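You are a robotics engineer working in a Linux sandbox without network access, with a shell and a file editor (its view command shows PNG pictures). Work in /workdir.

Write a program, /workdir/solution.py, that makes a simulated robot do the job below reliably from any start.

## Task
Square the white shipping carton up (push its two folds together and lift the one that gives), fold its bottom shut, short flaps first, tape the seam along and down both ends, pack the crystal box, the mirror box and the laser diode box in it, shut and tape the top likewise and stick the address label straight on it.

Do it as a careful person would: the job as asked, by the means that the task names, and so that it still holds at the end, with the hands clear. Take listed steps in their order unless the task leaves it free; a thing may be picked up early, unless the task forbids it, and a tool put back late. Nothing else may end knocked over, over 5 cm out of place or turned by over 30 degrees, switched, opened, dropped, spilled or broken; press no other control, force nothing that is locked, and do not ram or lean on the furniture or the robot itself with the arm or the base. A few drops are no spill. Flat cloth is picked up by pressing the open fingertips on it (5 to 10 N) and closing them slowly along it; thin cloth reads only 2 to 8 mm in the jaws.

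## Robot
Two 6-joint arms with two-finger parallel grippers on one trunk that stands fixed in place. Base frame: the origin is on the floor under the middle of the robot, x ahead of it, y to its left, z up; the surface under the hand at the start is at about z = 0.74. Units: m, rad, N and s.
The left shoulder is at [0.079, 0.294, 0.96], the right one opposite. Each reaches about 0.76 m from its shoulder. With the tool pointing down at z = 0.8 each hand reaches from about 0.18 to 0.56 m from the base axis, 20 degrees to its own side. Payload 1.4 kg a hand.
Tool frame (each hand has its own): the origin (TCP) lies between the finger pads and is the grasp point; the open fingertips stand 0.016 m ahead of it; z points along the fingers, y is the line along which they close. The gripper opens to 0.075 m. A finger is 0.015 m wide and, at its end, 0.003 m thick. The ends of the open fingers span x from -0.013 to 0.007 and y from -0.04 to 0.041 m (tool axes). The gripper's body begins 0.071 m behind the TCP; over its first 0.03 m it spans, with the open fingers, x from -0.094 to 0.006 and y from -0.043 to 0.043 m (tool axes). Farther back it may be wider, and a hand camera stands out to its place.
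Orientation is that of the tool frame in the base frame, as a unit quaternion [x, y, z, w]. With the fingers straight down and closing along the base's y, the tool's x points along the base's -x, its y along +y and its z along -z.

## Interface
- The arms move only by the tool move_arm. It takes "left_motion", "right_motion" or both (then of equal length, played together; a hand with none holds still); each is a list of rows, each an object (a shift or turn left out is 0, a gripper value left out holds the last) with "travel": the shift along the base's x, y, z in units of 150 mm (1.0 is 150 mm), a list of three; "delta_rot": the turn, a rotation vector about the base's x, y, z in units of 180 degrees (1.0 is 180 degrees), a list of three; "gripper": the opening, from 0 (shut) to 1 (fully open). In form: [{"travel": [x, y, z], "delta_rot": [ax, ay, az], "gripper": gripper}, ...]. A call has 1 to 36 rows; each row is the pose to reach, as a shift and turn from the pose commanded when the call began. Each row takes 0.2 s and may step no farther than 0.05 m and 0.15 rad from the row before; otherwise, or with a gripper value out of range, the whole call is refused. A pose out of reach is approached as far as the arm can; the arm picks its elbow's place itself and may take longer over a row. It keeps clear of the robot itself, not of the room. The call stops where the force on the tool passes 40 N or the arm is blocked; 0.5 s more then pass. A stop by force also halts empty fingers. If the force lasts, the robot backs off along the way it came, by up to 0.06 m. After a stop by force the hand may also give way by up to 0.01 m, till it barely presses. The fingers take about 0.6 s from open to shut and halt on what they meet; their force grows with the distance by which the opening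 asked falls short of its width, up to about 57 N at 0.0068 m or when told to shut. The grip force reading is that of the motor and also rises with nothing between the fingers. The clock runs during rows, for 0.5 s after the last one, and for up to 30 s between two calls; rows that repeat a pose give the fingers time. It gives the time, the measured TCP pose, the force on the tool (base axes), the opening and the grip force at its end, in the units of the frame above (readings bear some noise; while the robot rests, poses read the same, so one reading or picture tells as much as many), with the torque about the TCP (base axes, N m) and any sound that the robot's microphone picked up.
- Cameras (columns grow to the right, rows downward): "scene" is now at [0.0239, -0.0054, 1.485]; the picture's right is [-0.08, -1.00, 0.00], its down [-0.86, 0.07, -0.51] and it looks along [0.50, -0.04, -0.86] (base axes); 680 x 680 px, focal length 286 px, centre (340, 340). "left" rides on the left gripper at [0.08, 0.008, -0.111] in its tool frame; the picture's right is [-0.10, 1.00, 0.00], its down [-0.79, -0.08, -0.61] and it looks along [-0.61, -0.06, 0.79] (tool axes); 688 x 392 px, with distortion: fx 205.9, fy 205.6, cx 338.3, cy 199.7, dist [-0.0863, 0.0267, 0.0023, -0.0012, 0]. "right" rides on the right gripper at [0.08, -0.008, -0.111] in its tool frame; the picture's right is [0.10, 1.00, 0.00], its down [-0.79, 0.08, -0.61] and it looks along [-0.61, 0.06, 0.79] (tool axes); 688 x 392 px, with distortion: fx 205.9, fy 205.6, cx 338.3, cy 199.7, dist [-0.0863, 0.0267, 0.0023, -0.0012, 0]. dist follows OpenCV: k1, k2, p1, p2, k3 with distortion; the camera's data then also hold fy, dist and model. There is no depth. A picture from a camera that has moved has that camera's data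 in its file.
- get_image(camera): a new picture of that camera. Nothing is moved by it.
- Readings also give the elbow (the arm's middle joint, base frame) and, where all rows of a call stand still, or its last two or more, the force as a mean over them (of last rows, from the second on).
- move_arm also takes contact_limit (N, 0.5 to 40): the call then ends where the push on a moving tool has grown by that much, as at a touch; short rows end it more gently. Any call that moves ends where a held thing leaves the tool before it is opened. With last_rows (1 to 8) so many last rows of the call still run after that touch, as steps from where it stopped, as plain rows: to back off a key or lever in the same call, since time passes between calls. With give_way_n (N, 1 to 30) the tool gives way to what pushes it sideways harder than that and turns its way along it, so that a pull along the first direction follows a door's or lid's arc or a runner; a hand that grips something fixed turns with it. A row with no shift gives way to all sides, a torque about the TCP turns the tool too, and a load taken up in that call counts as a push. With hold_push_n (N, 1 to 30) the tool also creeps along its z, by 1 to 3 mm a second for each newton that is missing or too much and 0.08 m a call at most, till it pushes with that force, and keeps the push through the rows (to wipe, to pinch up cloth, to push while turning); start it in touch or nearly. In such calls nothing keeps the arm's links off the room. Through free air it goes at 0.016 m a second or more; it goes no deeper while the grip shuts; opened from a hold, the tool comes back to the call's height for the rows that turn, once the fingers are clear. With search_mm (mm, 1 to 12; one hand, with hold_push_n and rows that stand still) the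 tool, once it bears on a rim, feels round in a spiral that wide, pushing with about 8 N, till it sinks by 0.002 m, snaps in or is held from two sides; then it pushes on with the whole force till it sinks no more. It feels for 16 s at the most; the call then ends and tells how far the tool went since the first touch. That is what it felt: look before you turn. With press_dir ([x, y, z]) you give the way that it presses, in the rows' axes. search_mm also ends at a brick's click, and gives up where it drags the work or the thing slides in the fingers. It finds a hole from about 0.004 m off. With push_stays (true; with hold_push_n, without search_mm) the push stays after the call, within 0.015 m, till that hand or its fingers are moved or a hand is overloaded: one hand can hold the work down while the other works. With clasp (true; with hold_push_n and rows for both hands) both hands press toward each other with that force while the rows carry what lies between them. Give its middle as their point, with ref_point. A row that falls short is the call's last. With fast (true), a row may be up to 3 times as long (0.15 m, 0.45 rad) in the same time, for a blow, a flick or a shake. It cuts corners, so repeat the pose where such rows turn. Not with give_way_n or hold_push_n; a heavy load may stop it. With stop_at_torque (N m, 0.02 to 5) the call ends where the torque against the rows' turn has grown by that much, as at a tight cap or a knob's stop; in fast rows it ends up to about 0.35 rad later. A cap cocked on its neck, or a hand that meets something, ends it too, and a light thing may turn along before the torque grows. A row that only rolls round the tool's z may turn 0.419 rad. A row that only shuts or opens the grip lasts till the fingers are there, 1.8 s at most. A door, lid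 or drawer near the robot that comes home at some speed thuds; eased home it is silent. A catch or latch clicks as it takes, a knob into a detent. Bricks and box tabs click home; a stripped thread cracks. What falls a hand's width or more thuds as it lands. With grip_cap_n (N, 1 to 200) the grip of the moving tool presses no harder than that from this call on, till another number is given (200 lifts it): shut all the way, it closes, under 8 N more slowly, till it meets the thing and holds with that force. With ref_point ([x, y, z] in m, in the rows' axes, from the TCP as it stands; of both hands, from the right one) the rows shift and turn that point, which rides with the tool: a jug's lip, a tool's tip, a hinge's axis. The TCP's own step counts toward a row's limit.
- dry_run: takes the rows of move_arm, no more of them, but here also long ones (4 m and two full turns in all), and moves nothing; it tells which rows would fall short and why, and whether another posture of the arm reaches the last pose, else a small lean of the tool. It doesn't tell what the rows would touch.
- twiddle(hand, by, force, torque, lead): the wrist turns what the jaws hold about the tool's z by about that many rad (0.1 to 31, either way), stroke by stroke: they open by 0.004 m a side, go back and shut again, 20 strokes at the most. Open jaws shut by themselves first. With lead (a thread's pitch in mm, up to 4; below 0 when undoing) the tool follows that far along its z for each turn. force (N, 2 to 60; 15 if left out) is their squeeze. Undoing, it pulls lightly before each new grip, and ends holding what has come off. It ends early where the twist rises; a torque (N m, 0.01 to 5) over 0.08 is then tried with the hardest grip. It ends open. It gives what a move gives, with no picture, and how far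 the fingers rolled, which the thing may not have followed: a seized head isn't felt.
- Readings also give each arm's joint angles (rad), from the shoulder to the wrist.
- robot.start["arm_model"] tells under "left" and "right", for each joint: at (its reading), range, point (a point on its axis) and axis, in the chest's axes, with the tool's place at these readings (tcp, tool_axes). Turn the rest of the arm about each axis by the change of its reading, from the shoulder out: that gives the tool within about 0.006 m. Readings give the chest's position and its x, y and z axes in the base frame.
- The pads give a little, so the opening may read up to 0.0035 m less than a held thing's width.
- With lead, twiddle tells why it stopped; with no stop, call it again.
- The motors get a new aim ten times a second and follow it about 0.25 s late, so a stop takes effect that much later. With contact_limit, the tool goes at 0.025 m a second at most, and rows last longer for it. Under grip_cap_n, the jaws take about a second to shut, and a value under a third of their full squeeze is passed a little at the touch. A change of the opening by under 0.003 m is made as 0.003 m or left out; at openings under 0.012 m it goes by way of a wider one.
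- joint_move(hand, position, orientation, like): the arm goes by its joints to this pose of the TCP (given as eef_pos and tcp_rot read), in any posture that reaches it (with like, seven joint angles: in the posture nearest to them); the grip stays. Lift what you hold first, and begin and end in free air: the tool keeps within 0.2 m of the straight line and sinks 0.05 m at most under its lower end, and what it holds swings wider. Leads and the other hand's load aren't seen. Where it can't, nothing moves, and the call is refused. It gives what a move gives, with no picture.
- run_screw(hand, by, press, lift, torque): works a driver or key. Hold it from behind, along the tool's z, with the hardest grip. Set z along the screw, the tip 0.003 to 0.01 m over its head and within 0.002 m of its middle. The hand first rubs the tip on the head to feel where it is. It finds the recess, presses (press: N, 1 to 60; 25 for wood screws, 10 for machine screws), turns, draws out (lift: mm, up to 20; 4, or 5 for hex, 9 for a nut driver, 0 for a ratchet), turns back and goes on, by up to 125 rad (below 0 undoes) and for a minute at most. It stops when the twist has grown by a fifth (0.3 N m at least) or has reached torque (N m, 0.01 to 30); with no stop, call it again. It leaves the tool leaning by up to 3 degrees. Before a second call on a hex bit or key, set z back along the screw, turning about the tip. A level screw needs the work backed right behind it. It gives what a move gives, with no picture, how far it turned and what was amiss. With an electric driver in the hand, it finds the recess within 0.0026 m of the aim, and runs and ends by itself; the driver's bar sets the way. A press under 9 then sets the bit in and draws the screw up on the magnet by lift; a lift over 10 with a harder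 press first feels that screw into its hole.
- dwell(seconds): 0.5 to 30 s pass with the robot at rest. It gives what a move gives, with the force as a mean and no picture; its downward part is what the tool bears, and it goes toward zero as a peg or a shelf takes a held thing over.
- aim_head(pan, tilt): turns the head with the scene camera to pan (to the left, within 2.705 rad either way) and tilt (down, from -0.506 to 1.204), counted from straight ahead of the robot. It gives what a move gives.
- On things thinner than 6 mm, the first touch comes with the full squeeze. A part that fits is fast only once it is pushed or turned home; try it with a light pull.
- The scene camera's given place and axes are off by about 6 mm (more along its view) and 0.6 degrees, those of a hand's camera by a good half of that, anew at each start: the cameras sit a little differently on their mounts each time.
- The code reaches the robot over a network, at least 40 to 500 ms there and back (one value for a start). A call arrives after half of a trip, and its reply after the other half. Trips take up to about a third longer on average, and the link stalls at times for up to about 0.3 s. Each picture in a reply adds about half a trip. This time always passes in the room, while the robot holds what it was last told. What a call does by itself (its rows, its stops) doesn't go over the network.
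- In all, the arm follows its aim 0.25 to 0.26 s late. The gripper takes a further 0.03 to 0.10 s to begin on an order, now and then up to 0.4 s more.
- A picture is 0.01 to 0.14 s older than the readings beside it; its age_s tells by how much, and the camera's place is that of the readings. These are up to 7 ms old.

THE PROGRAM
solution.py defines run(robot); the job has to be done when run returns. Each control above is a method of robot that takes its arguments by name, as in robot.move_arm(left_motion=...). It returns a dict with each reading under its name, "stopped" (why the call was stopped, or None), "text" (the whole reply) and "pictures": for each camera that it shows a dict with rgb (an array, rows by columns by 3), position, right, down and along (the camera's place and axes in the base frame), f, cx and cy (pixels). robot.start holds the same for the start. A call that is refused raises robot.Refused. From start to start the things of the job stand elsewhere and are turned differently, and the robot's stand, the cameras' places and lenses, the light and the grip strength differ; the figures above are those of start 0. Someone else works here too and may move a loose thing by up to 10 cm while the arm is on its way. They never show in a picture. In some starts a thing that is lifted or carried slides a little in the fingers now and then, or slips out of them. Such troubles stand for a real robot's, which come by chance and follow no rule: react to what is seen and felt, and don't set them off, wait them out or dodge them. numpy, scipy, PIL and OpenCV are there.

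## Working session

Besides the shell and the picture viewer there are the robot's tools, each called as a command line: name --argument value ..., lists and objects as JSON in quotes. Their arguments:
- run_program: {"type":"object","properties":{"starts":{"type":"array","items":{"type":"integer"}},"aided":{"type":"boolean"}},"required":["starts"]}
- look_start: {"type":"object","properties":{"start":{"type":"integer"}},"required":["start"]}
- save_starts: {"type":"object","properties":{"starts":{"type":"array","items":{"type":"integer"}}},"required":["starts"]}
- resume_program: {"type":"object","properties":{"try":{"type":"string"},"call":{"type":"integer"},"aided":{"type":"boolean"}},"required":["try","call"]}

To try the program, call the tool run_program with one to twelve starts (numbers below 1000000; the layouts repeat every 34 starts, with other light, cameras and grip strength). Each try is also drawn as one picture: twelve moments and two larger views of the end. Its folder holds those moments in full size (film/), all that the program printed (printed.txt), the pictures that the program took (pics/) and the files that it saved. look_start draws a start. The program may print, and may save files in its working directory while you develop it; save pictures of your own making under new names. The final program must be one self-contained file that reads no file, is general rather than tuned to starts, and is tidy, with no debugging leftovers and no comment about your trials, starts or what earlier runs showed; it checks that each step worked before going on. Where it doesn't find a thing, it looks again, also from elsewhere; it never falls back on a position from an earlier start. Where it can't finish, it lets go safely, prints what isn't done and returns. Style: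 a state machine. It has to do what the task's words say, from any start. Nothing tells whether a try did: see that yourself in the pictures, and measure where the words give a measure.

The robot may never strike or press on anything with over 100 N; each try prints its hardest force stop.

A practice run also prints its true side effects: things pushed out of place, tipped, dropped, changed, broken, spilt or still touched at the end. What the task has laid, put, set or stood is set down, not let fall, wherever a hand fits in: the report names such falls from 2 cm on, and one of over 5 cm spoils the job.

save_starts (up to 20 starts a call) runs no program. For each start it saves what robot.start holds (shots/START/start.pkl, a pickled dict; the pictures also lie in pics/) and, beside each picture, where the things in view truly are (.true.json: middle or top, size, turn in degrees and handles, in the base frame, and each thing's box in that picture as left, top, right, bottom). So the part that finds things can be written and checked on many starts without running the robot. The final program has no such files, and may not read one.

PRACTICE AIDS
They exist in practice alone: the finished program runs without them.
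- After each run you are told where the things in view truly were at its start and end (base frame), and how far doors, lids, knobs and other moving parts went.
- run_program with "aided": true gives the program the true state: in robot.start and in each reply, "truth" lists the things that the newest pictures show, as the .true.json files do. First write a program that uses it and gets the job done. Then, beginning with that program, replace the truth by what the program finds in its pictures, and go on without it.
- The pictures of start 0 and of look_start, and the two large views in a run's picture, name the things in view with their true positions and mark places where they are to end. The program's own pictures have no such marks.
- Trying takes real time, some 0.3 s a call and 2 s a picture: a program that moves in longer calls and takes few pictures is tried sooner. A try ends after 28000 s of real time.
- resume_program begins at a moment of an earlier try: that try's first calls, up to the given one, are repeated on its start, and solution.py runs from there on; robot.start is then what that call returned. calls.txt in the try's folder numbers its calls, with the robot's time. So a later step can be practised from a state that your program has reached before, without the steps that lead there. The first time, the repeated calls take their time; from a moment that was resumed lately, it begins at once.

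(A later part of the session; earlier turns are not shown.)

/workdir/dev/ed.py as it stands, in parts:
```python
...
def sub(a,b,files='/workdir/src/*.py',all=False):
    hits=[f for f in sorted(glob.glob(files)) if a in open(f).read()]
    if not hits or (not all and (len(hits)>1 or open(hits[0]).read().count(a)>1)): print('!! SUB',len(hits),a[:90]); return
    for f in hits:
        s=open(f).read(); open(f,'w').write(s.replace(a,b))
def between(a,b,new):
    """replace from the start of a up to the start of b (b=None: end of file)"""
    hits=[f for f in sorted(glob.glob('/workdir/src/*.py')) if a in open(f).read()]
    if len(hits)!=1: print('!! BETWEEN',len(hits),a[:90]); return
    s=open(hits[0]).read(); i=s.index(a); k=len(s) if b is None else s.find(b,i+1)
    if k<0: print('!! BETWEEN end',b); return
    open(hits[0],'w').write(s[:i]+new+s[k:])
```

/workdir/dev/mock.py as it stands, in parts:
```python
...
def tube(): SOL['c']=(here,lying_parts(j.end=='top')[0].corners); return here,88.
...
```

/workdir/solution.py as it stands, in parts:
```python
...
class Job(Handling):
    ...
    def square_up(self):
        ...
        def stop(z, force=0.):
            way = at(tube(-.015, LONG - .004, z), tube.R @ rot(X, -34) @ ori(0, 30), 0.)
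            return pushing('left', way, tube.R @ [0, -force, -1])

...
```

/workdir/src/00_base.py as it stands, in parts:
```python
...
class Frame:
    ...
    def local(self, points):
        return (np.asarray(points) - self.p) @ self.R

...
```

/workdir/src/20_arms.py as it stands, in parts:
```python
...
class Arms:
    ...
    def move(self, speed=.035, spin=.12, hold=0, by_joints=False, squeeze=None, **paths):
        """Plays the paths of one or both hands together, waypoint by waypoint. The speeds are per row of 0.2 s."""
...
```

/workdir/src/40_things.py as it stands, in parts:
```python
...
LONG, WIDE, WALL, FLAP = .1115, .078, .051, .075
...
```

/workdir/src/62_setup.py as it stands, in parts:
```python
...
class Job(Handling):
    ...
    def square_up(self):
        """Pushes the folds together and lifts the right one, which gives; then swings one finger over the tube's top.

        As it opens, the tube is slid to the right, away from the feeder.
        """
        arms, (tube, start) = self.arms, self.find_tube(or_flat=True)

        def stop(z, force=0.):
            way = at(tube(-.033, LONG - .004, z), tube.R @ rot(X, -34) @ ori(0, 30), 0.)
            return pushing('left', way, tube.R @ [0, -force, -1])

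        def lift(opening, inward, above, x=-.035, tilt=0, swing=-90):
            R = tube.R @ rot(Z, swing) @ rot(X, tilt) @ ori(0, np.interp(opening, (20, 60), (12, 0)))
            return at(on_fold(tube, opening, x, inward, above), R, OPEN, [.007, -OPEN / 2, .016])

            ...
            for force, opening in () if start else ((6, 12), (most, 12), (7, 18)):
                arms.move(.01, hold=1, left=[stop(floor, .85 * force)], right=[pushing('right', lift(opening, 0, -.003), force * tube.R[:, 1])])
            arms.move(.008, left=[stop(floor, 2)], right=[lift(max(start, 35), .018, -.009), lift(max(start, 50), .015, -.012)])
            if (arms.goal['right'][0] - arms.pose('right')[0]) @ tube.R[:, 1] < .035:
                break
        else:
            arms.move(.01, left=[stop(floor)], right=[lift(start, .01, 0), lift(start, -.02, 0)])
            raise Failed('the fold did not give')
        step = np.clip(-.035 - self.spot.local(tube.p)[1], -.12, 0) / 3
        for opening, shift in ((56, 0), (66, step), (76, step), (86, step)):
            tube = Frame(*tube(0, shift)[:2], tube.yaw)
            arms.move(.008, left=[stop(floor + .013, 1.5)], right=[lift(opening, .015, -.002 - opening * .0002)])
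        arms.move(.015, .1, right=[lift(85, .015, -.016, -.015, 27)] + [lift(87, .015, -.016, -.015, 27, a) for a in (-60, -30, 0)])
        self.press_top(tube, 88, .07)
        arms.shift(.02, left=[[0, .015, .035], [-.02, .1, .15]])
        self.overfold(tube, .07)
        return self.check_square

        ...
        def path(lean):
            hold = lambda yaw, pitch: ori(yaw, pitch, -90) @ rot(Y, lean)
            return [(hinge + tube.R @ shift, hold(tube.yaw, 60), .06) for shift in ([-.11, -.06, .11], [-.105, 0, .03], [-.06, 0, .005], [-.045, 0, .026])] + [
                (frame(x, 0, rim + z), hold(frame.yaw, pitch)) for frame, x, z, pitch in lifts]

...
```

```bash
cd /workdir && cat src/50_hands.py src/60_job.py src/64_tape.py src/69_machine.py
```

```text
# ---------------------------------------------------------------- handling

HOME = {'left': (np.array([.24, .31, 1.]), ori(0, 5)), 'right': (np.array([.22, -.48, 1.]), ori(-45, 5))}
LOOKOUTS = {hand: [(np.array([x, s * y - .1, z]), ori(s * yaw, pitch, s * roll)) for x, y, z, yaw, pitch, roll in (
    (.33, .3, .89, -45, 10, 0), (.35, .19, .9, -88, 45, 0), (.4, .12, .89, -40, 35, 60), (.33, .06, .92, 0, 5, 0),
    (.4, .12, .89, -40, 35, -70))] for hand, s in SIDE.items()}
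SEARCH_POSES = {hand: [(np.array([x, s * y, .98]), ori(s * yaw, 0)) for x, y, yaw in poses] for hand, s, poses in (
    ('left', 1, ((.3, .25, 0), (.3, .15, -45))), ('right', -1, ((.3, .4, 0), (.2, .5, 70))))}


def raised(way, height, grip=None):
    return way[0] + height * Z, way[1], grip


def backed(way, distance, grip=None):
    return way[0] - distance * way[1][:, 2], way[1], grip


def leaning(hand, point, lean):
    """The turn that tips a hanging tool away from the hand's shoulder."""
    return rot(np.cross(point - shoulder(hand), Z), lean)


def moved(way, old, new):
    """The waypoint that stands to the new frame as this one does to the old."""
    return (new(old.local(way[0])), new.R @ old.R.T @ way[1], *way[2:])


class Handling:
    """What the states of the job have in common: looking for things, taking them up and setting them down."""

    def __init__(self, robot):
        self.robot, self.arms = robot, Arms(robot)
        self.eyes, self.way_back = Eyes(robot, self.arms), {h: None for h in HANDS}

    def home(self, *hands):
        hands = hands or HANDS
        self.arms.move(.045, .14, by_joints=True, hold=1, **{h: [HOME[h]] for h in hands})
        self.arms.resync(*hands)

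    def search(self, what, find, hand):
        """Looks for a thing with the scene camera, and then with the hand out of its way and with the hand's own."""
        found = find(self.eyes.look())
        for way in SEARCH_POSES[hand]:
            if found is None:
                self.arms.move(by_joints=True, hold=1, **{hand: [way]})
                found = find(self.eyes.look()) or find(self.eyes.look(hand))
                self.home(hand)
        if found is None:
            raise Failed(f'the {what} is not to be seen')
        return found

    def take(self, hand, what, parts, frame, grasp, width, squeeze, hover=.085):
        """Grips a thing from above, after a last look at it from there. Gives its frame and the grasp."""
        arms = self.arms
        arms.move(by_joints=True, **{hand: [raised(grasp, hover + .05, OPEN)]})
        arms.move(hold=1, **{hand: [raised(grasp, hover)]})
        seen = refine(self.eyes.look(hand), parts, frame)
        if seen is None:
            raise Failed(f'the {what} is no longer where it was')
        grasp = moved(grasp, frame, seen)
        arms.move(.014, hold=1, **{hand: [raised(grasp, .04, min(width + .03, OPEN)), grasp]})
        arms.fingers(hand, 0., squeeze)
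        self.way_back[hand] = [raised(grasp, .12), raised(grasp, .03), grasp]
        self.check_hold(hand, what, width)
        arms.carrying = True
        return seen, grasp

    def check_hold(self, hand, what, width):
        if not .55 * width < self.arms.gap(hand) < width + .006:
            raise Failed(f'the {what} is not in the fingers')

    def let_go(self, hand, width, rise=.1):
        self.way_back[hand], self.arms.carrying = None, False
        self.arms.fingers(hand, min(width + .022, OPEN), 200)
        self.arms.shift(.025, **{hand: [.04 * Z, rise * Z]})

    def holds(self, hand):
        return self.way_back[hand] is not None and self.arms.gap(hand) > .008

    def ease_off(self, hand):
        """Takes the load off a hand and draws it back and up, out of whatever it touches."""
        arms = self.arms
        arms.shift(.01, **{hand: [0 * Z]})
        if not self.holds(hand):
            self.way_back[hand] = None
            arms.fingers(hand, min(arms.gap(hand) + .012, OPEN), 200)
        back = .03 * Z - .04 * arms.pose(hand)[1][:, 2]
        arms.shift(.015, **{hand: [back * [0, 0, 1] if self.holds(hand) else back, back + .04 * Z]})

    def put_back(self, hand, after_stop=True):
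        if self.holds(hand):
            self.arms.move(.025, .09, hold=1, **{hand: self.way_back[hand][:-1]})
            if after_stop:
                self.arms.resync(hand, within=.015)
            self.arms.move(.008, hold=1, **{hand: self.way_back[hand][-1:]})
            self.let_go(hand, self.arms.gap(hand))
        self.way_back[hand] = None
        self.arms.carrying = any(self.way_back.values())


# ---------------------------------------------------------------- the job

BOX_SQUEEZE = 13.
HANDLE_WIDTH, HANDLE_GRASP = .022, np.array([.006, .002, .025])
GUN_WEIGHT, GUN_MIDDLE = 3.5, np.array([.13, .01, .03])
MOST_ENTRIES, MOST_FAILURES = 8, 3
ROLLER, ROLLER_RADIUS = np.array([.2345, -.0325, .029]), .0125
SHUT_FINGERS = np.array([[x, side * np.interp(-z, (-.016, .02, .055), (.003, .0095, .027)), z] for side in (1, -1)
                         for z in np.arange(.016, -.04, -.004) for x in (.006, .9 * z - .024)])
HOLD_Y, ROLLING_FORCE = .075, 5.5
LEFT_TIP = np.array([0, OPEN / 2, .016])
RIM = {'bottom': .175, 'top': .103}
STANDS = {'bottom': (.005, .015), 'packing': (-.015, .035), 'top': (.02, -.035)}
BOX_DEPTH, FLOOR = .016, .008
LABEL_SHIFT = .028
# For each box: where along it the fingers take it, and (x, y, pitch, slant) of the fingertips halfway down and on the floor.
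PACKING = {'crystal box': (-.023, (.025, 0, 0, 18), (.04, .007, 0, 18)),
           'mirror box': (.007, (0, -.03, 14, 4), (-.004, -.059, 28, 0)),
           'laser diode box': (-.013, (-.005, -.002, 4, 5), (-.018, -.005, 6, 0))}


def on_fold(tube, opening, x, inward, above):
    """A point near the fold that rises as the lying tube opens."""
    return tube(x, -LONG - .15 * cos(opening) + inward, .15 * sin(opening) + above)


def on_top(tube, opening, inward):
    """The left fingertip of the open right hand on the lying tube's top."""
    R = tube.R @ rot(X, np.interp(opening, (90, 110), (22, 6))) @ ori(0, 8)
    return at(on_fold(tube, opening, -.01, inward, .005), R, OPEN, LEFT_TIP)


def on_flap(outward, angle, r, off=0.):
    """The point r from the hinge of the flap on that side, bent in by the angle, and off its outer face."""
    return outward * (abs(outward) @ [WIDE - .0015, LONG, 0] - r * sin(angle) + off * cos(angle)) + Z * (r * cos(angle) + off * sin(angle))


def over(rim, hand, point, tilt, grip=0., lean=0.):
    """The fingertips at a point of the carton, with the hand tilted toward its own end of the seam."""
    return at(rim(point), rim.R @ rot(Y, -lean) @ ori(-90 * SIDE[hand], tilt), grip, [.003, 0, .016])


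def on_long_flap(rim, hand, angle, y, off=0.):
    """The shut fingertips on a long flap: the left on the near one, the right on the far one."""
    return over(rim, hand, on_flap(-SIDE[hand] * X, angle, .057, off + .004) + y * Y, 45)


def flap_force(outward, angle):
    """The force that bends a flap, with a little more downward than it takes."""
    dip = max(angle, 35) + 8 * cos(angle)
    return abs(outward) @ [4.5, 3.2, 0] * np.interp(angle, (0, 25), (.3, 1)) * (-cos(dip) * outward - sin(dip) * Z)


def poke(rim, hand, angle, off=0., force=0.):
    """One fingertip on the short flap at the hand's end. It meets the upright flap at a low angle, at which its pad grips."""
    s, tilt, lean = SIDE[hand], np.interp(angle, (0, 20, 97), (28, 16, 15)), np.interp(angle, (0, 20, 97), (12, 16, 12))
    R = rim.R @ rot(Y, -lean) @ ori(-s * 90, tilt, -90 * s)
    tip = TIP + .022 * np.sign(R[:, 1] @ rim.R[:, 1] * s) * Y
    way = at(rim(on_flap(s * Y, angle, .056, off + .001) - .004 * X), R, .044, tip)
    return pushing(hand, way, force * rim.R @ [0, -s * cos(angle + 6), -sin(angle + 6)], tip)


def prop(rim, hand, off=0., force=0.):
    """The shut fingertips against the end wall at the hand's end."""
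    s = SIDE[hand]
    way = at(rim(0, s * (LONG + off + .002), -.016 + max(off - .01, 0)), rim.R @ ori(-80 * s, 64, -90 * s), 0.)
    return pushing(hand, way, -s * force * rim.R[:, 1])


def peg(rim, hand, outward, off=0., depth=.028):
    """The shut fingers hanging beside a wall, near the corner where they turn the carton to the left."""
    along = np.cross(Z, outward)
    point = rim((outward + along) * [WIDE, LONG, 0] - .022 * along - depth * Z)
    lean = np.interp(np.linalg.norm((point - shoulder(hand))[:2]), (.4, .56), (4, 34))
    R = leaning(hand, point, lean) @ ori(rim.yaw + heading(outward) - 90 * SIDE[hand])
    fingers = (SHUT_FINGERS - TIP) @ R.T @ rim.R
    return at(point + rim.R @ outward * (off - (fingers[fingers[:, 2] < depth] @ outward).min()), R, 0.)


    # ------------------------------------------------------------ taping

    def hold_down(self, rim, z=.004, grip=.04, lean=0., force=(0, 0, -9)):
        """The left fingertips on both sides of the seam."""
        return pushing('left', over(rim, 'left', (0, HOLD_Y, z), 48, grip, lean), rim.R @ force)

    def brace(self, rim, off=0., force=(0, 0, 0)):
        """The left hand astride the carton's left edge: one fingertip on the top, the other behind the end wall."""
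        middle = np.array([0, LONG - .03 * cos(36) + off, .004 - .03 * sin(36) + off])
        return pushing('left', at(rim(middle), rim.R @ ori(-90, 36, -90), .06, [-.003, 0, .016]), rim.R @ force)

    def take_brace(self, rim):
        self.arms.move(by_joints=True, left=[self.brace(rim, .045)])
        self.arms.move(.012, left=[self.brace(rim, .005), self.brace(rim, 0, (0, -1, -8))])

    def shut_flaps(self, rim):
        """Presses both long flaps down; then the left hand spreads its fingers over the seam and holds them alone."""
        arms = self.arms

        def tip(hand, angle, off=0.):
            return on_long_flap(rim, hand, angle, HOLD_Y - .065 * (hand == 'right'), off)

        arms.move(by_joints=True, **{h: [raised(tip(h, 25, .015), .04, 0.)] for h in HANDS})
        arms.move(.02, **{h: [tip(h, 25, .015)] for h in HANDS})
        self.bend(**{h: [pushing(h, tip(h, a), rim.R @ flap_force(-s * X, a) * share)
                         for a, share in ((35, .2), (50, .5), (65, .8), (80, 1), (90, 1.4))] for h, s in SIDE.items()})
        arms.move(.01, left=[pushing('left', over(rim, 'left', (-.018, HOLD_Y, .004), 48, 0., 15), -6 * Z)])
        arms.move(.008, hold=2, left=[self.hold_down(rim, .009, lean=15, force=(0, 0, -6)), self.hold_down(rim)])
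        arms.shift(.02, right=[rim.R @ [0, -.01, .03], rim.R @ [0, -.14, .08]])
        self.home('right')

    def roller(self, rim, point, lean, force=(0, 0, 0)):
        """The waypoint that has the gun's roller at a point of the carton, its handle leaning back along the seam."""
        p, R = self.held
        R_tool = rim.R @ rot(X, lean) @ np.column_stack([-Z, -Y, -X]) @ R.T
        way = at(rim(point), R_tool, None, p + R @ ROLLER)
        return pushing('right', self.bearing_gun(way), rim.R @ force, p + R @ ROLLER)

    def bearing_gun(self, way):
        return pushing('right', way, GUN_WEIGHT * Z, self.held[0] + self.held[1] @ GUN_MIDDLE)

    def sight_gun(self):
        tool = self.arms.pose('right')
        self.held = refit_held(self.eyes.look(), GUN, tool, self.held) or refit_held(self.eyes.look('right'), GUN, tool, self.held)
        log('    held', self.held and (np.round(self.held[0] * 1e3), np.round(np.degrees(rotvec(self.held[1] @ np.diag([1, -1, -1]) @ rot(Y, 20))), 1)))
        if self.held is None:
            raise Failed('the tape gun is not in the hand')

    def roll(self, rim, inward, points, lean):
        """Feels for a face with the roller, presses it on, and rolls it through the points, steering out what it misses them by.

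        Gives the waypoint at which the roller is off the face again, and how much deeper than thought the face was met.
        """
        arms, shift, depth = self.arms, np.zeros(3), -.012
        steps = [(points[0], force) for force in (0, 0, 1.5, 2, 3.5, ROLLING_FORCE)] + [(point, ROLLING_FORCE) for point in points[1:]]
        for point, force in steps:
            point = np.array(point) + depth * inward
            against = {'left': [self.brace(rim, 0, (0, -1 - force, -8))]} if inward[1] else {}
            arms.move(.008, .05, right=[self.roller(rim, point + shift, lean, force * inward)], **against)
            miss = rim.local(arms.point('right', self.held[0] + self.held[1] @ ROLLER)) - point
            if force:
                depth += miss @ inward
                miss -= miss @ inward * inward
            shift = np.clip(shift - (.6 if force else 1) * miss, -.03, .03)
            log('    roll', np.round(point * 1e3), force, np.round(miss * 1e3), np.round(depth * 1e3), np.round(shift * 1e3), arms.heard)
            if np.linalg.norm(miss) > .035 or depth > .03:
                raise Failed('the roller has left its track')
        return self.roller(rim, point + shift - .02 * inward, lean), depth

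    def tape(self):
        """Lays a strip from past the seam's middle to its right end and down that wall, and draws it off."""
        self.park_gun()
        arms, rim = self.arms, self.find_carton('shut' if self.strips else 'loose')
        if self.strips:
            self.take_brace(rim)
        else:
            self.shut_flaps(rim)
        grasp = self.take_gun(self.gun_place, backward=True)
        place = moved(grasp, self.gun, self.gun_place)
        via = [self.bearing_gun(way) for way in (raised(place, .03), raised(place, .15), (self.spot(.05, -.345, .3), ori(self.spot.yaw + 40, 34)))]
        rim = self.find_carton('shut')
        arms.move(.015, right=[self.bearing_gun(raised(grasp, .03))])
        self.way_back['right'] = via[::-1] + [place]
        arms.move(.03, .11, hold=1, right=via[1:] + [self.roller(rim, (0, -.16, .05), 18), self.roller(rim, (0, -.04, .05), 10)])
        self.sight_gun()
        wall, top = -LONG - ROLLER_RADIUS, .004 + ROLLER_RADIUS
        off, depth = self.roll(rim, -Z, [(0, y, top) for y in (.016, 0, -.017, -.034, -.051, -.068, -.085, -.099)], 8)
        if not self.strips:
            arms.shift(.02, left=[.02 * Z, rim.R @ [0, .04, .06]])
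            self.take_brace(rim)
        arms.move(.012, .05, right=[off, self.roller(rim, (0, wall - .012, top + .01), 14), self.roller(rim, (0, wall - .014, -.005 - depth), 18)])
        off, _ = self.roll(rim, Y, [(0, wall, z - depth) for z in (-.007, -.02, -.033, -.046, -.056)], 18)
        arms.move(.012, .05, right=[off], left=[self.brace(rim, 0, (0, 0, -10))])
        arms.move(.02, .08, right=[self.roller(rim, (0, -.2, .04), 18)])
        self.put_back('right', after_stop=False)
        arms.move(.02, left=[self.brace(rim, .005), self.brace(rim, .045)])
        self.home()
        return self.check_tape

    def check_tape(self):
        """Looks for the strip on the seam's right half and on the end wall below it."""
        rim = self.find_carton('loose')
        seam = self.eyes.look().share('tape', rim(spread(.008, (-.1, -.005), .004)))
        self.arms.move(by_joints=True, hold=1, right=[(rim(-.01, -.2, .03), rim.R @ ori(75, 30), OPEN)])
        wall = self.eyes.look('right').share('tape', rim(spread(.008, (-LONG, -LONG), (-.035, -.008))))
        self.home('right')
        log('    taped', seam, wall)
        if min(seam, wall) < .75:
            return self.tape
        self.strips += 1
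        return self.turn_carton if self.strips == 1 else self.tip_over if self.end == 'bottom' else self.return_gun

    def turn_carton(self):
        """Turns the carton end for end, in two strokes, with a hand at each of two opposite corners."""
        arms, rim = self.arms, self.find_carton('shut')
        done = rim.yaw - self.spot.yaw
        if done > 172:
            self.carton = Frame(*rim.p[:2], rim.yaw - 180)
            return self.tape
        outward, end = (X, 110) if done < 70 else (-Y, 180)
        stages = [Frame(*(rim.p + t * (self.stand(self.end).p - rim.p))[:2], rim.yaw + t * (end - done), rim.p[2]) for t in np.linspace(0, 1, 12)]
        arms.move(by_joints=True, **{h: [raised(peg(rim, h, s * outward, .016), .08, 0.)] for h, s in SIDE.items()})
        arms.move(.02, **{h: [peg(rim, h, s * outward, .016)] for h, s in SIDE.items()})
        arms.move(.012, .08, hold=1, **{h: [peg(stage, h, s * outward, -.002) for stage in stages] for h, s in SIDE.items()})
        arms.move(.015, **{h: [peg(stages[-1], h, s * outward, .014), raised(peg(stages[-1], h, s * outward, .014), .08)] for h, s in SIDE.items()})
        self.home()
        self.carton = Frame(*stages[-1].pose)
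        return self.turn_carton

    def tip_over(self):
        """Lifts the carton between both hands and lays it on its far wall, with the open end toward the robot."""
        arms, start = self.arms, self.carton_at('bottom', 'shut', .035)
        end = Frame(*self.spot(.005, STANDS['packing'][1] - .005)[:2], self.spot.yaw)

        def carried(*steps):
            return {h: [clasp(Frame(*(start.pose + roll / 90 * (end.pose - start.pose)), TABLE + height), h, roll, off, force)
                        for roll, height, off, force in steps] for h in HANDS}

        arms.move(by_joints=True, **carried((20, .19, .03, 0)))
        arms.move(.015, **carried((0, .126, .018, 0), (0, .126, .005, 0)))
        arms.move(.006, hold=1, **carried((0, .126, 0, 7)))
        arms.move(.012, .06, **carried((0, .138, 0, 7), (15, .154, 0, 7), (30, .16, 0, 7), (45, .156, 0, 7), (60, .143, 0, 7)))
        if arms.miss(*HANDS) > .018:
            raise Failed('the carton has slipped from between the hands')
        arms.move(.012, .06, **carried((75, .12, 0, 7), (90, .088, 0, 7)))
        arms.move(.005, hold=1, **carried((90, .077, 0, 7)))
        arms.move(.012, **carried((90, .079, .01, 0), (80, .11, .025, 0), (55, .2, .035, 0)))
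        self.home()
        return self.check_tipped

    def check_tipped(self):
        if find_tube(self.eyes.look(), self.spot, True) is None:
            return self.tip_over
        self.end, self.strips = 'top', 0
        return self.stand_up

    # ------------------------------------------------------------ packing

    def pack(self):
        """Sets the next box down on the carton's floor."""
        name = next(n for n in PACKING if n in self.boxes)
        arms, (along, halfway, (x, y, pitch, slant)), (_, width, height) = self.arms, PACKING[name], BOXES[name][1]
        self.carton_at('packing', 'up', .012)
        solids = [(self.carton, standing_parts(RIM['top'], 'up')[0].corners)]
        grasp, room = self.box_grasp(name, pitch, [along], solids)
        log('    room', room)
        if room < 0:
            self.set_aside(name, solids)
            grasp, _ = self.box_grasp(name, pitch, [along], solids)
        _, grasp = self.take_box(name, grasp)
        arms.move(.025, left=[raised(grasp, .06)])
        self.find_carton('up')
        over_it, way_in = in_carton(self.carton, 0, .02, .25, 27, 15), in_carton(self.carton, *halfway[:2], .1, *halfway[2:])
        down = in_carton(self.carton, x, y, FLOOR + height - BOX_DEPTH + width / 2 * sin(slant), pitch, slant)
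        beside = in_carton(self.carton, -.04, .22, .245, 27, 15)
        self.way_back['left'].insert(0, beside)
        arms.move(.03, by_joints=True, left=[beside, over_it])
        self.check_hold('left', name, width)
        self.way_back['left'][:0] = [way_in, over_it]
        arms.move(.012, .06, left=[way_in])
        arms.track(3., 0, .008, .05, left=[way_in, raised(down, .04), raised(down, .012)])
        arms.move(.005, hold=1, left=[pushing('left', down, -1.5 * Z)])
        if arms.pose('left')[0][2] - down[0][2] > .045:
            raise Failed(f'the {name} does not go down into the carton')
        self.way_back['left'], arms.carrying = None, False
        arms.move(.005, hold=3, squeeze=200, left=[(down[0] + (arms.pose('left')[0] - down[0]) * Z, down[1], width + .01)])
        arms.move(.012, .06, left=[raised(down, .045), way_in, over_it])
        return self.check_packing

    def check_packing(self):
        """Looks into the carton; the boxes that don't show there are still to be packed."""
        if self.arms.point('left', TIP)[1] > self.carton.p[1] + LONG:
            self.find_carton('up')
        self.arms.move(.03, by_joints=True, hold=1, left=[in_carton(self.carton, -.01, .06, .245, 30, 15), in_carton(self.carton, -.01, -.03, .225, 36, 15)])
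        views = [self.eyes.look('left')]
        self.arms.move(.03, by_joints=True, left=[in_carton(self.carton, -.04, .2, .24, 27, 15)])
        self.home('left')
        views.append(self.eyes.look())
        self.boxes = {name: box for name, box in self.boxes.items() if not any(shows_inside(v, self.carton, name) for v in views)}
        return self.pack if self.boxes else self.fold_short_flaps

    # ------------------------------------------------------------ finishing

    def return_gun(self):
        if stands_at(self.find_gun(), self.gun_home, .022):
            return self.stick_label
        self.lay_gun(self.gun_home)
        return self.return_gun

    def take_label(self):
        """Pinches the label's free end and draws it off the feeder."""
        arms, label = self.arms, self.search('address label', find_label, 'left')
        stations = ((-.1, .09), (-.084, .012), (-.052, .003), (-.07, .015), (-.1, .033), (-.1, .15))
        path = arms.easiest('left', [[(label(x, 0, LABEL_HEIGHT + z), ori(label.yaw, pitch, -90)) for x, z in stations] for pitch in (68, 60, 52)])
        arms.move(by_joints=True, left=[(*path[0], .04)])
        arms.move(.02, left=path[1:2])
        arms.track(4., 1, .01, left=path[1:3])
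        arms.fingers('left', 0., 20)
        for back in (.007, .013, .019):
            if arms.gap('left') > .0025:
                arms.fingers('left', .025)
                arms.move(.006, left=[(path[2][0] - back * label.R[:, 0], path[2][1], None, arms.lead['left'])])
                arms.fingers('left', 0.)
        if arms.gap('left') > .0025:
            raise Failed('the fingers have more than the label between them')
        arms.move(.008, left=path[3:5])
        arms.move(.025, left=path[5:])
        if self.eyes.look('left').share('white', label(spread((-.015, .045), .028, LABEL_HEIGHT))) > .5:
            raise Failed('the label is still on the feeder')

    def stick_label(self):
        """Lays the label's hanging end on the top; the right hand holds it there while the left lets go, and pats it down."""
        arms = self.arms
        self.find_carton('shut')
        self.take_label()
        place = self.label_place(self.find_carton('shut'))

        def holding(y, z, grip=None):
            return at(place(0, y, z), place.R @ ori(-90, 62, -90), grip)

        def patting(y, z, grip=None, force=0.):
            return pushing('right', over(place, 'right', (0, y, z), 45, grip), -force * Z)

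        arms.move(.025, .09, by_joints=True, left=[holding(.012, .11)], right=[patting(-.13, .06, .04)])
        arms.move(.008, hold=1, left=[holding(y, z) for y, z in ((.012, .06), (.02, .045), (.026, .03), (.03, .015))])
        arms.move(.02, right=[patting(-.045, .03)])
        arms.move(.008, hold=1, right=[patting(-.045, .004), patting(-.04, 0, force=7)])
        arms.move(.005, hold=2, squeeze=200, left=[holding(.03, .017, .014)])
        arms.move(.006, left=[holding(.065, .02), holding(.09, .04)])
        self.home('left')
        arms.move(.012, right=[patting(-.04, .015)])
        for grip, places in ((.02, np.linspace(-.04, .048, 7)), (.052, np.linspace(.048, -.05, 8))):
            arms.move(.008, right=[way for y in places for way in (patting(y, .012, grip), patting(y, .002), patting(y, 0, force=7),
                                                                  patting(y, 0, force=7), patting(y, .002), patting(y, .012))])
        arms.move(right=[patting(-.13, .07)])
        self.home('right')
        return self.check_label

    @staticmethod
    def label_place(rim):
        return Frame(*rim(LABEL_SHIFT, 0)[:2], rim.yaw, rim.p[2] + .004)

    def check_label(self):
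        """The label shows where it covers the tape, and its edge there tells whether it is straight."""
        place, view = self.label_place(self.find_carton('shut')), self.eyes.look()
        if view.share('tape', place(spread((-.028, -.012), .035, 0))) > .4:
            return self.stick_label
        edge = [Part(block(*LABEL_HALF[::-1], (0,)), 'white', 'tape')]
        askew = fit([(view, edge, lambda v: Frame(*v, place.p[2]))], place.pose, [.015, .015, 8])[0][2] - place.yaw
        log('    askew', askew)
        if abs(askew) > 7:
            print(f'Not done: the label is askew by {abs(askew):.0f} degrees.')
        return None
    # ------------------------------------------------------------ the machine

    def recover(self):
        """Eases off, puts back what is still held and withdraws, so that a state can begin anew."""
        for hand in reversed(HANDS):
            for step in (self.ease_off, self.put_back, self.home):
                try:
                    step(hand)
                except (Failed, self.robot.Refused) as trouble:
                    print(f'{step.__name__}: {trouble}')

    def run(self):
        checks = {self.square_up: self.check_square, self.stand_up: self.check_standing, self.tape: self.check_tape,
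                  self.tip_over: self.check_tipped, self.pack: self.check_packing, self.stick_label: self.check_label}
        state, entries, failures = self.survey, {}, {}
        while state:
            key = state.__name__, self.end, self.strips, len(self.boxes)
            entries[key] = entries.get(key, 0) + 1
            if entries[key] > MOST_ENTRIES or failures.get(key, 0) > MOST_FAILURES:
                return print(f'Not done: {key[0]} ({self.end}) and all that follows it.')
            try:
                state = state()
            except (Failed, self.robot.Refused) as trouble:
                print(f'{key[0]}: {trouble}')
                failures[key] = failures.get(key, 0) + 1
                self.recover()
                state = checks.get(state, state)
        print('The job is at its end.')


def run(robot):
    Job(robot).run()
```

```bash
cd /workdir && cat dev/sum.sh dev/lg.sh dev/build.py dev/harness.py; ls dev; ls runs | tail -30; df -h /workdir | tail -1
```

```text
#!/bin/bash
# sum.sh RUNPREFIX : one line of states per start
for d in /workdir/runs/$1*; do echo "## $(basename $d): $(grep '^==\|^!!' $d/log.txt | sed -E 's/^== ([a-z_]+) .*/\1/; s/^!! [a-z_]+ (Failed)?/!!/' | sed -E 's/check_/c_/; s/fold_short_flaps/short/; s/fold_long_flaps/long/; s/turn_carton/turn/' | cut -c1-70 | uniq -c | awk '{c=$1; $1=""; printf "%s%s", $0, (c>1?"x"c:"")}' | sed 's/survey make_room turn_gun slide_flatx2 square_up/START/; s/tape c_tape turnx3 tape c_tape/TAPED/g; s/tip_over c_tipped stand_up c_standing/TIPPED/; s/pack c_packing pack c_packing pack c_packing/PACKED/; s/return_gunx2 stick_label c_label/FINISHED/')"; grep -h "taped\|askew" $d/log.txt | awk '{printf "%s %.2f %.2f; ", $1,$2,$3} END{print ""}'; done
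#!/bin/bash
# lg.sh run from-state [nlines] [nth]   (consecutive lines of one caller are cut to the last; ALL=1 keeps them)
f=$(ls -d /workdir/runs/$1 | tail -1)/log.txt
n=$(grep -n "^== $2" $f | sed -n "${4:-1}p" | cut -d: -f1)
tail -n +${n:-1} $f | grep -v " home:" | awk -v all=$ALL '{k=($2 ~ /^\[/)?$3:NR; if(NR>1&&(k!=pk||all))print pl; pk=k; pl=$0} END{print pl}' | head -${3:-40} | sed -E 's/ +/ /g; s/, /,/g; s/([[,(-])0\./\1./g; s/ \[[0-9]+\] [a-z_]+:/ :/; s/<[a-z_]+:[0-9]+//; s/ a[0-4] / /g; s/ m[2-9][0-9]//g; s/ t0 / /' | cut -c1-170
"""build.py [final] [stop=state,end,strips] [keep] [resume=RUN:state[:nth]]"""
import sys,glob,re,pickle,base64,py_compile
src=''.join(open(f).read() for f in sorted(glob.glob('/workdir/src/*.py'))); A=dict((a.split('=')+[''])[:2] for a in sys.argv[1:])
if 'final' not in A:
    states=sorted(set(re.findall(r'(?:return|else|state =) self\.(\w+)(?![\w(\[.])',src))&set(re.findall(r'def (\w+)\(self\):',src))|{'survey'}); res=None
    stop=(A['stop'].split(',')+['bottom',0][len(A['stop'].split(','))-1:]) if 'stop' in A else None
    if stop: stop[2]=int(stop[2])
    if 'resume' in A:
        r=A['resume'].split(':'); d=glob.glob(f'/workdir/runs/{r[0]}')[0]; M=[m for m in pickle.load(open(d+'/memo.pkl','rb')) if m['state']==r[1]]; m=M[int(r[2]) if len(r)>2 else 0]; m['state']=A.get('as',m['state'])
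        res=base64.b64encode(pickle.dumps(m)).decode(); print('resume',r[0],'call',m['call'])
    src+=f'\nSTATES={states}\nSTOP={stop}\nKEEP={"keep" in A}\nRESUME={res!r}\n'+open('/workdir/dev/harness.py').read()
open('/workdir/solution.py','w').write(src); py_compile.compile('/workdir/solution.py',doraise=True)


# ======== development harness (not in the final program)
import pickle as _pk, base64 as _b64, traceback as _tb, sys as _sys
_LOG = open('log.txt', 'w'); _MEM = []; _T = {}; _J = [None]; _N = [0]
def log(*a): print(*a, file=_LOG, flush=True)
def _trs():
    T = {k.replace('white shipping ', ''): v for k, v in _T.items()}; o = ''
    if 'carton' in T: t = T['carton']; o += f"C{t['centre']} y{t['yaw']:.0f} t{t['tilt']}"
    A = {k.split()[1][:2] + k.split()[2][0]: t['now'] for k, t in T.items() if 'now' in t}
    if 'carton right wall' in T and 'carton' in T and abs(T['carton right wall']['centre'][2] - t['centre'][2]) > .001: o += f" rz{T['carton right wall']['centre'][2]}"
    if 'baw' in A: o += f" w{180 - A['baw']:.0f}"
    if 'address label' in T and 'label' in _who(): t = T['address label']; return f"L{t['centre']} y{t['yaw']} t{t.get('tilt')} " + o[:22]
    for k in sorted(A, key=lambda k: k[::-1]):
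        if k[2] != 'w' and abs(A[k]) > 2.5 and not (_J[0].end == 'top' and k[2] == 'b' and abs(A[k] - 90) < 2): o += f' {k}={A[k]:.0f}'
    return o
def _trc():
    t = _T.get('white shipping carton')
    if not t: return ''
    c = np.array(t['centre']); yaw = t['yaw'] + 90
    if t['tilt'] > 45: c = c + rot(Z, yaw) @ [.0765, 0, 0]
    return f"T({c[0]:.3f},{c[1]:.3f},{yaw:.1f})"
def _ff(f): return 'None' if f is None else f'({f.p[0]:.3f},{f.p[1]:.3f},{f.yaw:.1f})'
_USUAL = {'stopped', 'text', 'heard', 'truth', 'pictures'}
class _Rob:
    def __init__(s, r): s.r = r; s.start = r.start; s.Refused = r.Refused; s.t = r.start['time_s']
    def __getattr__(s, k):
        f = getattr(s.r, k)
        def g(**kw):
            o = f(**kw); _N[0] += 1; s.t = o.get('time_s', s.t)
            if k == 'dry_run': log('   dry', [str(v)[:90] for kk, v in o.items() if 'short' in kk])
            if k == 'move_arm':
                _odd = {kk: str(v)[:200] for kk, v in o.items() if kk not in _USUAL and kk not in s.start and v and 'allow a turn' not in kk and 'mean force' not in kk}
                if _odd and not o['stopped']: log('   ODD', _odd)
                _w = [round(float(np.linalg.norm(o[h + '_wrist_force']))) for h in HANDS]
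                if max(_w) > 26: log('   W', _w, [np.round(o[h + '_wrist_force']).astype(int).tolist() for h in HANDS])
            if o.get('truth'): _T.update({t['name']: t for t in o['truth']})
            if k == 'move_arm' and MOST_ROWS < 36 and 'red tape gun' in _T:
                p, R = np.array(o['right_eef_pos']), Rotation.from_quat(o['right_tcp_rot']).as_matrix(); t = _T['red tape gun']
                log('     H', round(s.t, 1), np.round(p, 3), np.round(R.T @ (np.array(t['centre']) - p) * 1e3), t['centre'], t.get('tilt'), o['right_finger_gap'], o['right_grip_force'], o.get('heard', ''))
            if k == 'get_image' and KEEP: _PICS.append(dict(t=s.t, cam=kw['camera'], pic=o['pictures'][kw['camera']], truth=dict(_T), who=_who(), read={k: v for k, v in _J[0].arms.last.items() if k.startswith(('left_', 'right_'))}))
            return o
        return g
_PICS = []
def _who():
    f = _sys._getframe(2); L = []
    while f:
        if isinstance(f.f_locals.get('self'), Handling) and f.f_code.co_name not in ('run', 'w'): L.append(f'{f.f_code.co_name}:{f.f_lineno}')
        f = f.f_back
    return '<'.join(L[:2])
_mv = Arms.move
def _move(s, *a, **k):
    try: _mv(s, *a, **k)
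    finally:
        o = f'  {_N[0]} [{s.robot.t:.0f}] {_who()}'
        for h in HANDS:
            if h in k:
                p, R = s.pose(h); g = s.goal[h]
                o += f" {h[0]} e{np.round((p - g[0]) * 1e3).astype(int).tolist()} a{np.degrees(np.linalg.norm(rotvec(R @ g[1].T))):.0f} F{np.round(s.push(h)).astype(int).tolist()} g{s.gap(h) * 1e3:.0f} m{np.degrees(s.margin(h, [g])):.0f}"
                lag = (s.aim[h][0] - s.reading(h)[0]) * 1e3
                if np.linalg.norm(lag) > 46: o += f' LAG{np.linalg.norm(lag):.0f}'
        if s.carrying:
            for n, t in _T.items():
                for h in HANDS:
                    if _J[0].way_back[h] and ('gun' in n) == (h == 'right') and 'carton' not in n and 'label' not in n:
                        p, R = s.pose(h); c = R.T @ (np.array(t['centre']) - p)
                        if np.linalg.norm(c) < (.15 if h == 'right' else .04): o += f" H{np.round(c * 1e3).astype(int).tolist()} gf{s.last[h + '_grip_force']:.0f}"
        log(o.replace(', ', ','), s.heard, s.last['stopped'] or '', '|', _trs())
        for kk, vv in s.last.items():
            if 'out of reach' in kk: log('   OOR', kk[:5], vv, [(np.round(s.reading(h)[0], 3).tolist(), np.round(s.last[h + '_joint angles'], 2).tolist()) for h in HANDS if h in kk])
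Arms.move = _move
def _spy(name):
    f = globals()[name]
    def w(*a, **k):
        o = f(*a, **k); log('  ?', name, *[x for x in a if isinstance(x, (str, int, float))], _ff(o) if o is None or isinstance(o, Frame) else (_ff(o[0]), np.round(o[1], 1).tolist() if np.isscalar(o[1]) else o[1] is GUN), _trc()); return o
    globals()[name] = w
for _n in [n for n in list(globals()) if n.startswith('find_') or n == 'refine']: _spy(_n)
def _wrap_state(name):
    f = getattr(Job, name)
    def w(self):
        _MEM.append(dict(call=_N[0], state=name, job={k: (('F', *v.pose) if isinstance(v, Frame) else {n: ('F', *b.pose) for n, b in v.items()} if k == 'boxes' else v) for k, v in vars(self).items() if k not in ('robot', 'arms', 'eyes', 'survey')},
                         arms={k: v for k, v in vars(self.arms).items() if k not in ('robot', 'last')}, eyes={k: v for k, v in vars(self.eyes).items() if k not in ('robot', 'arms')}))
        _MEM[-1] = _pk.loads(_pk.dumps(_MEM[-1])); _pk.dump(_MEM, open('memo.pkl', 'wb'))
        log(f'== {name} {self.end} call {_N[0]} t {self.robot.t:.0f} |', _trs())
        if STOP and name == STOP[0] and self.end == STOP[1] and self.strips >= STOP[2] and len(_MEM) > 1: return None
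        try: return f(self)
        except Exception as e: log('!!', name, repr(e)); raise
    w.__name__ = name; setattr(Job, name, w)
for _n in STATES: _wrap_state(_n)
def run(robot):
    j = _J[0] = Job(_Rob(robot))
    if RESUME:
        m = _pk.loads(_b64.b64decode(RESUME)); _N[0] = m['call']; un = lambda v: Frame(*v[1:]) if isinstance(v, tuple) and isinstance(v[0], str) else {n: un(b) for n, b in v.items()} if isinstance(v, dict) else v
        vars(j).update({k: un(v) for k, v in m['job'].items()}); vars(j.arms).update(m['arms']); vars(j.eyes).update(m['eyes']); j.survey = getattr(j, m['state'])
    try: j.run()
    except Exception: log(_tb.format_exc()); print(_tb.format_exc()[-600:])
    log('END', _trs(), {h: np.round(np.r_[np.degrees(e[:6]), e[6:] * 1e3], 1).tolist() for h, e in j.arms.error.items()})
    if KEEP: _pk.dump(_PICS, open('pics.pkl', 'wb'))
aid.py
b.sh
build.py
cal1.py
cal2.py
cam.py
cm.py
core.py
dv.py
e1.py
e10.py
e11.py
e12.py
e13.py
e14.py
e15.py
e16.py
e17.py
e18.py
e19.py
e2.py
e20.py
e21.py
e3.py
e4.py
e5.py
e6.py
e7.py
e8.py
e9.py
ed.py
fb.py
fc.py
fc2.py
feed.sh
ff.sh
flip.py
gun.py
harness.py
hc.py
hc10.py
hc2.py
hc3.py
hc4.py
hc5.py
hc6.py
hc7.py
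hc8.py
hc9.py
held.py
held2.py
k.py
k1.py
lg.sh
lib.py
mk.sh
mkr.sh
mock.py
mock_extra.py
pf.py
pk.py
post.py
pv.py
r1.py
roll.sh
s1.py
s2.py
scan.sh
sf.sh
shear.py
sheet.py
sum.sh
t.py
tables.pkl
tables.py
tile.py
tp.py
vt.py
wall.py
x1.py
zl.py
106_start83
107_start74
108_start74
109_start74
110_start74
111_start126
111_start42
111_start43
111_start44
111_start47
111_start82
112_start42
113_start42
114_start42
115_start126
116_start126
117_start42
117_start43
117_start50
117_start51
117_start53
117_start54
118_start42
119_start42
120_start42
121_start42
122_start54
123_start54
124_start54
125_start54
/dev/vda        252G  7.8G   74G  10% /
```

```bash
cd /workdir && python3 - <<'E'
import sys; sys.path.insert(0,'dev')
from ed import *
sub("tube(-.033, LONG - .004, z)","tube(-.015, LONG - .004, z)")
between("        step = np.clip(-.035 - self.spot.local(tube.p)[1]","        arms.move(.015, .1, right=[lift(85, .015, -.016, -.015, 27)]","        arms.move(.008, left=[stop(floor, 1)], right=[lift(a, .015, -.002 - a * .0002) for a in (70, 85)])\n")
sub('''then swings one finger over the tube's top.

        As it opens, the tube is slid to the right, away from the feeder.
        """''','''then swings one finger over the tube's top."""''')
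E
sed -n '/def square_up/,/return self.check_square/p' src/62_setup.py; cat dev/ed.py; python3 dev/build.py resume=117_start42:square_up stop=stand_up
```

```text
    def square_up(self):
        """Pushes the folds together and lifts the right one, which gives; then swings one finger over the tube's top."""
        arms, (tube, start) = self.arms, self.find_tube(or_flat=True)

        def stop(z, force=0.):
            way = at(tube(-.015, LONG - .004, z), tube.R @ rot(X, -34) @ ori(0, 30), 0.)
            return pushing('left', way, tube.R @ [0, -force, -1])

        def lift(opening, inward, above, x=-.035, tilt=0, swing=-90):
            R = tube.R @ rot(Z, swing) @ rot(X, tilt) @ ori(0, np.interp(opening, (20, 60), (12, 0)))
            return at(on_fold(tube, opening, x, inward, above), R, OPEN, [.007, -OPEN / 2, .016])

        tube = Frame(*tube(0, .012)[:2], tube.yaw)
        arms.move(by_joints=True, left=[stop(.1)], right=[lift(start, -.03, .12)])
        arms.move(.018, left=[stop(.015)], right=[lift(start, -.027, .015)])
        arms.move(.006, hold=1, left=[stop(-.004)], right=[lift(start, -.027, -.003 - start * .0003)])
        if arms.miss('right') > .018:
            raise Failed('something is in the way beside the fold')
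        floor = arms.pose('left')[0][2] - stop(0)[0][2]
        for most in (17, 19.5):
            arms.move(.006, left=[stop(floor)], right=[lift(start, .018, -.002 - start * .0003)])
            for force, opening in () if start else ((6, 12), (most, 12), (7, 18)):
                arms.move(.01, hold=1, left=[stop(floor, .85 * force)], right=[pushing('right', lift(opening, 0, -.003), force * tube.R[:, 1])])
            arms.move(.008, left=[stop(floor, 2)], right=[lift(max(start, 35), .018, -.009), lift(max(start, 50), .015, -.012)])
            if (arms.goal['right'][0] - arms.pose('right')[0]) @ tube.R[:, 1] < .035:
                break
        else:
            arms.move(.01, left=[stop(floor)], right=[lift(start, .01, 0), lift(start, -.02, 0)])
            raise Failed('the fold did not give')
        arms.move(.008, left=[stop(floor, 1)], right=[lift(a, .015, -.002 - a * .0002) for a in (70, 85)])
        arms.move(.015, .1, right=[lift(85, .015, -.016, -.015, 27)] + [lift(87, .015, -.016, -.015, 27, a) for a in (-60, -30, 0)])
        self.press_top(tube, 88, .07)
        arms.shift(.02, left=[[0, .015, .035], [-.02, .1, .15]])
        self.overfold(tube, .07)
        return self.check_square
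import glob
def sub(a,b,files='/workdir/src/*.py',all=False):
    hits=[f for f in sorted(glob.glob(files)) if a in open(f).read()]
    if not hits or (not all and (len(hits)>1 or open(hits[0]).read().count(a)>1)): print('!! SUB',len(hits),a[:90]); return
    for f in hits:
        s=open(f).read(); open(f,'w').write(s.replace(a,b))
def between(a,b,new):
    """replace from the start of a up to the start of b (b=None: end of file)"""
    hits=[f for f in sorted(glob.glob('/workdir/src/*.py')) if a in open(f).read()]
    if len(hits)!=1: print('!! BETWEEN',len(hits),a[:90]); return
    s=open(hits[0]).read(); i=s.index(a); k=len(s) if b is None else s.find(b,i+1)
    if k<0: print('!! BETWEEN end',b); return
    open(hits[0],'w').write(s[:i]+new+s[k:])
resume 117_start42 call 77
```

resume_program --try "117_start42" --call 77 --aided true

```text
start 42: the program ran to its end; ended at 165 s after 20 calls; force stops 0; side effects: none; picture: runs/126_start42/film.png
truly, at the start (base frame, m): white shipping carton middle [0.451, -0.086, 0.742], turned -88.0 degrees; crystal box middle [0.419, 0.29, 0.757], turned -51.0 degrees; white shipping carton inside top [0.407, -0.088, 0.818], turned -88.0 degrees; mirror box middle [0.345, 0.068, 0.757], turned -61.0 degrees; laser diode box middle [0.363, 0.187, 0.755], turned -13.0 degrees; address label middle [0.552, 0.12, 0.815], turned -83.0 degrees; white shipping carton front bottom flap middle [0.362, -0.089, 0.742], turned to 0.0 degrees (shut 90.0, open 0.0); white shipping carton left bottom flap middle [0.365, -0.054, 0.748], turned to 0.0 degrees (shut 90.0, open 0.0); white shipping carton back bottom flap middle [0.368, -0.239, 0.751], turned to 0.0 degrees (shut 90.0, open 0.0); white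 shipping carton left wall middle [0.45, -0.051, 0.748], turned to 2.0 degrees (shut 90.0, open 0.0); white shipping carton back wall middle [0.457, -0.236, 0.751], turned to 178.0 degrees (shut 90.0, open 0.0); label feeder middle [0.578, 0.123, 0.777], turned -83.0 degrees; white shipping carton left top flap middle [0.535, -0.047, 0.748], turned to 0.0 degrees (shut 90.0, open 0.0); white shipping carton front top flap middle [0.54, -0.082, 0.742], turned to 0.0 degrees (shut 90.0, open 0.0); white shipping carton back top flap middle [0.546, -0.232, 0.751], turned to 0.0 degrees (shut 90.0, open 0.0)
truly, at the end (base frame, m): white shipping carton middle [0.413, -0.084, 0.742], turned -94.0 degrees; crystal box middle [0.419, 0.29, 0.757], turned -51.0 degrees; white shipping carton inside top [0.369, -0.08, 0.818], turned -94.0 degrees; mirror box middle [0.323, 0.329, 0.757], turned -83.0 degrees; laser diode box middle [0.363, 0.187, 0.755], turned -13.0 degrees; address label middle [0.553, 0.12, 0.815], turned -83.0 degrees; red tape gun middle [0.384, -0.553, 0.769], turned -110.0 degrees; white shipping carton left bottom flap middle [0.337, 0.036, 0.819], turned to 1.4 degrees (shut 90.0, open 0.0); white shipping carton right bottom flap middle [0.32, -0.187, 0.819], turned to -1.4 degrees (shut 90.0, open 0.0); white shipping carton left wall middle [0.422, 0.031, 0.819], turned to 92.1 degrees (shut 90.0, open 0.0); white shipping carton right wall middle [0.405, -0.192, 0.819], turned to 92.1 degrees (shut 90.0, open 0.0); white shipping carton back bottom flap middle [0.325, -0.071, 0.896], turned to -0.3 degrees (shut 90.0, open 0.0); white shipping carton left top flap middle [0.506, 0.024, 0.819], turned to 1.3 degrees (shut 90.0, open 0.0);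 white shipping carton right top flap middle [0.49, -0.199, 0.819], turned to -0.0 degrees (shut 90.0, open 0.0); white shipping carton back wall middle [0.414, -0.078, 0.895], turned to 87.9 degrees (shut 90.0, open 0.0); label feeder middle [0.578, 0.123, 0.777], turned -83.0 degrees
truly, parts that move: white shipping carton front bottom flap turns from 90 (shut) to 0 (open) degrees: 0 at the start, 0 to 4.6 on the way, 1.3 at the end; white shipping carton left bottom flap turns from 90 (shut) to 0 (open) degrees: 0 at the start, -0.2 to 2.6 on the way, 1.4 at the end; white shipping carton back bottom flap turns from 90 (shut) to 0 (open) degrees: 0 at the start, -0.3 to 0 on the way, -0.3 at the end; white shipping carton left wall turns from 90 (shut) to 0 (open) degrees: 2 at the start, 2 to 135 on the way, 92.1 at the end; white shipping carton back wall turns from 90 (shut) to 0 (open) degrees: 178 at the start, 45 to 178 on the way, 87.9 at the end; white shipping carton left top flap turns from 90 (shut) to 0 (open) degrees: 0 at the start, 0 to 8.4 on the way, 1.3 at the end; white shipping carton front top flap turns from 90 (shut) to 0 (open) degrees: 0 at the start, 0 to 0.1 on the way, 0.1 at the end; white shipping carton back top flap turns from 90 (shut) to 0 (open) degrees: 0 at the start, -4.5 to 0 on the way, -1.3 at the end
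The job is at its end.
```

```bash
cd /workdir && dev/lg.sh '126*' square_up 40 | grep -v ODD
```

```text
== square_up bottom call 77 t 110 | 
 ? find_tube False None T(.419,-.095,.0)
 ? find_flat (.420,-.169,.8) T(.419,-.095,.0)
 79 :1230 l e[-4,5,-5] F[1,-1,-2] g0 r e[-1,0,1] F[0,0,-1] g75 | C[.419,-.095,.742] y-90 w2
 80 :1231 l e[-5,4,-5] F[0,-1,-1] g0 r e[1,-1,3] F[0,0,-2] g75 | C[.419,-.095,.742] y-90 w2
 81 :1232 l e[-6,4,5] F[5,-7,-12] g0 r e[1,0,3] F[0,0,-2] g75 | C[.419,-.095,.742] y-90 w2
 82 :1237 l e[-6,4,0] F[3,-4,-7] g0 r e[1,-17,1] F[0,3,0] g75 | C[.419,-.083,.742] y-90 w2
 85 :1239 l e[-4,1,2] F[2,-10,-5] g0 r e[2,4,0] F[0,7,0] g75 | C[.422,-.082,.742] y-89 t1 w19
 86 :1240 l e[-4,3,1] F[2,-5,-5] g0 r e[1,-23,-2] a5 F[0,4,0] g75 | C[.421,-.083,.742] y-90 w46
 87 :1246 l e[-4,3,1] F[2,-4,-5] g0 r e[1,-11,1] F[0,2,-2] g75 m19 | C[.421,-.085,.743] y-90 t1 w89
 88 :1247 r e[1,-7,-1] F[0,2,-1] g75 | C[.425,-.084,.743] y-88 t1 w92
 89 :1254 r e[1,-1,0] F[0,1,-9] g75 | C[.425,-.084,.743] y-88 t1 w91
 90 :1249 l e[-1,0,-3] F[-1,1,2] g0 | C[.425,-.083,.742] y-87 w90
 91 :1259 r e[-13,-12,6] F[1,3,-12] g74 | C[.413,-.092,.746] y-95 t5 w135 leb=3 frb=5 bat=-4 let=8
 93 :1261 r e[0,1,-1] F[0,0,1] g75 | C[.413,-.084,.742] y-94 w93
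 94 :1262 r e[2,0,-1] F[0,0,1] g75 | C[.413,-.084,.742] y-94 w92
== check_square bottom call 95 t 164 | C[.413,-.084,.742] y-94 w92
 ? find_tube False ('(.414,-.088,-4.0)',94.1) T(.413,-.084,-4.0)
== stand_up bottom call 97 t 164 | C[.413,-.084,.742] y-94 w92
END C[.413,-.084,.742] y-94 w92 {'left': [.2,1.8,-.5,.5,.2,1.3,2.1,-1.5,6.9],'right': [.1,-.9,1.2,-.2,-.6,-.5,5.3,-.1,-2.5]}
```

```bash
cd /workdir && python3 dev/build.py
```

```text
(no output)
```

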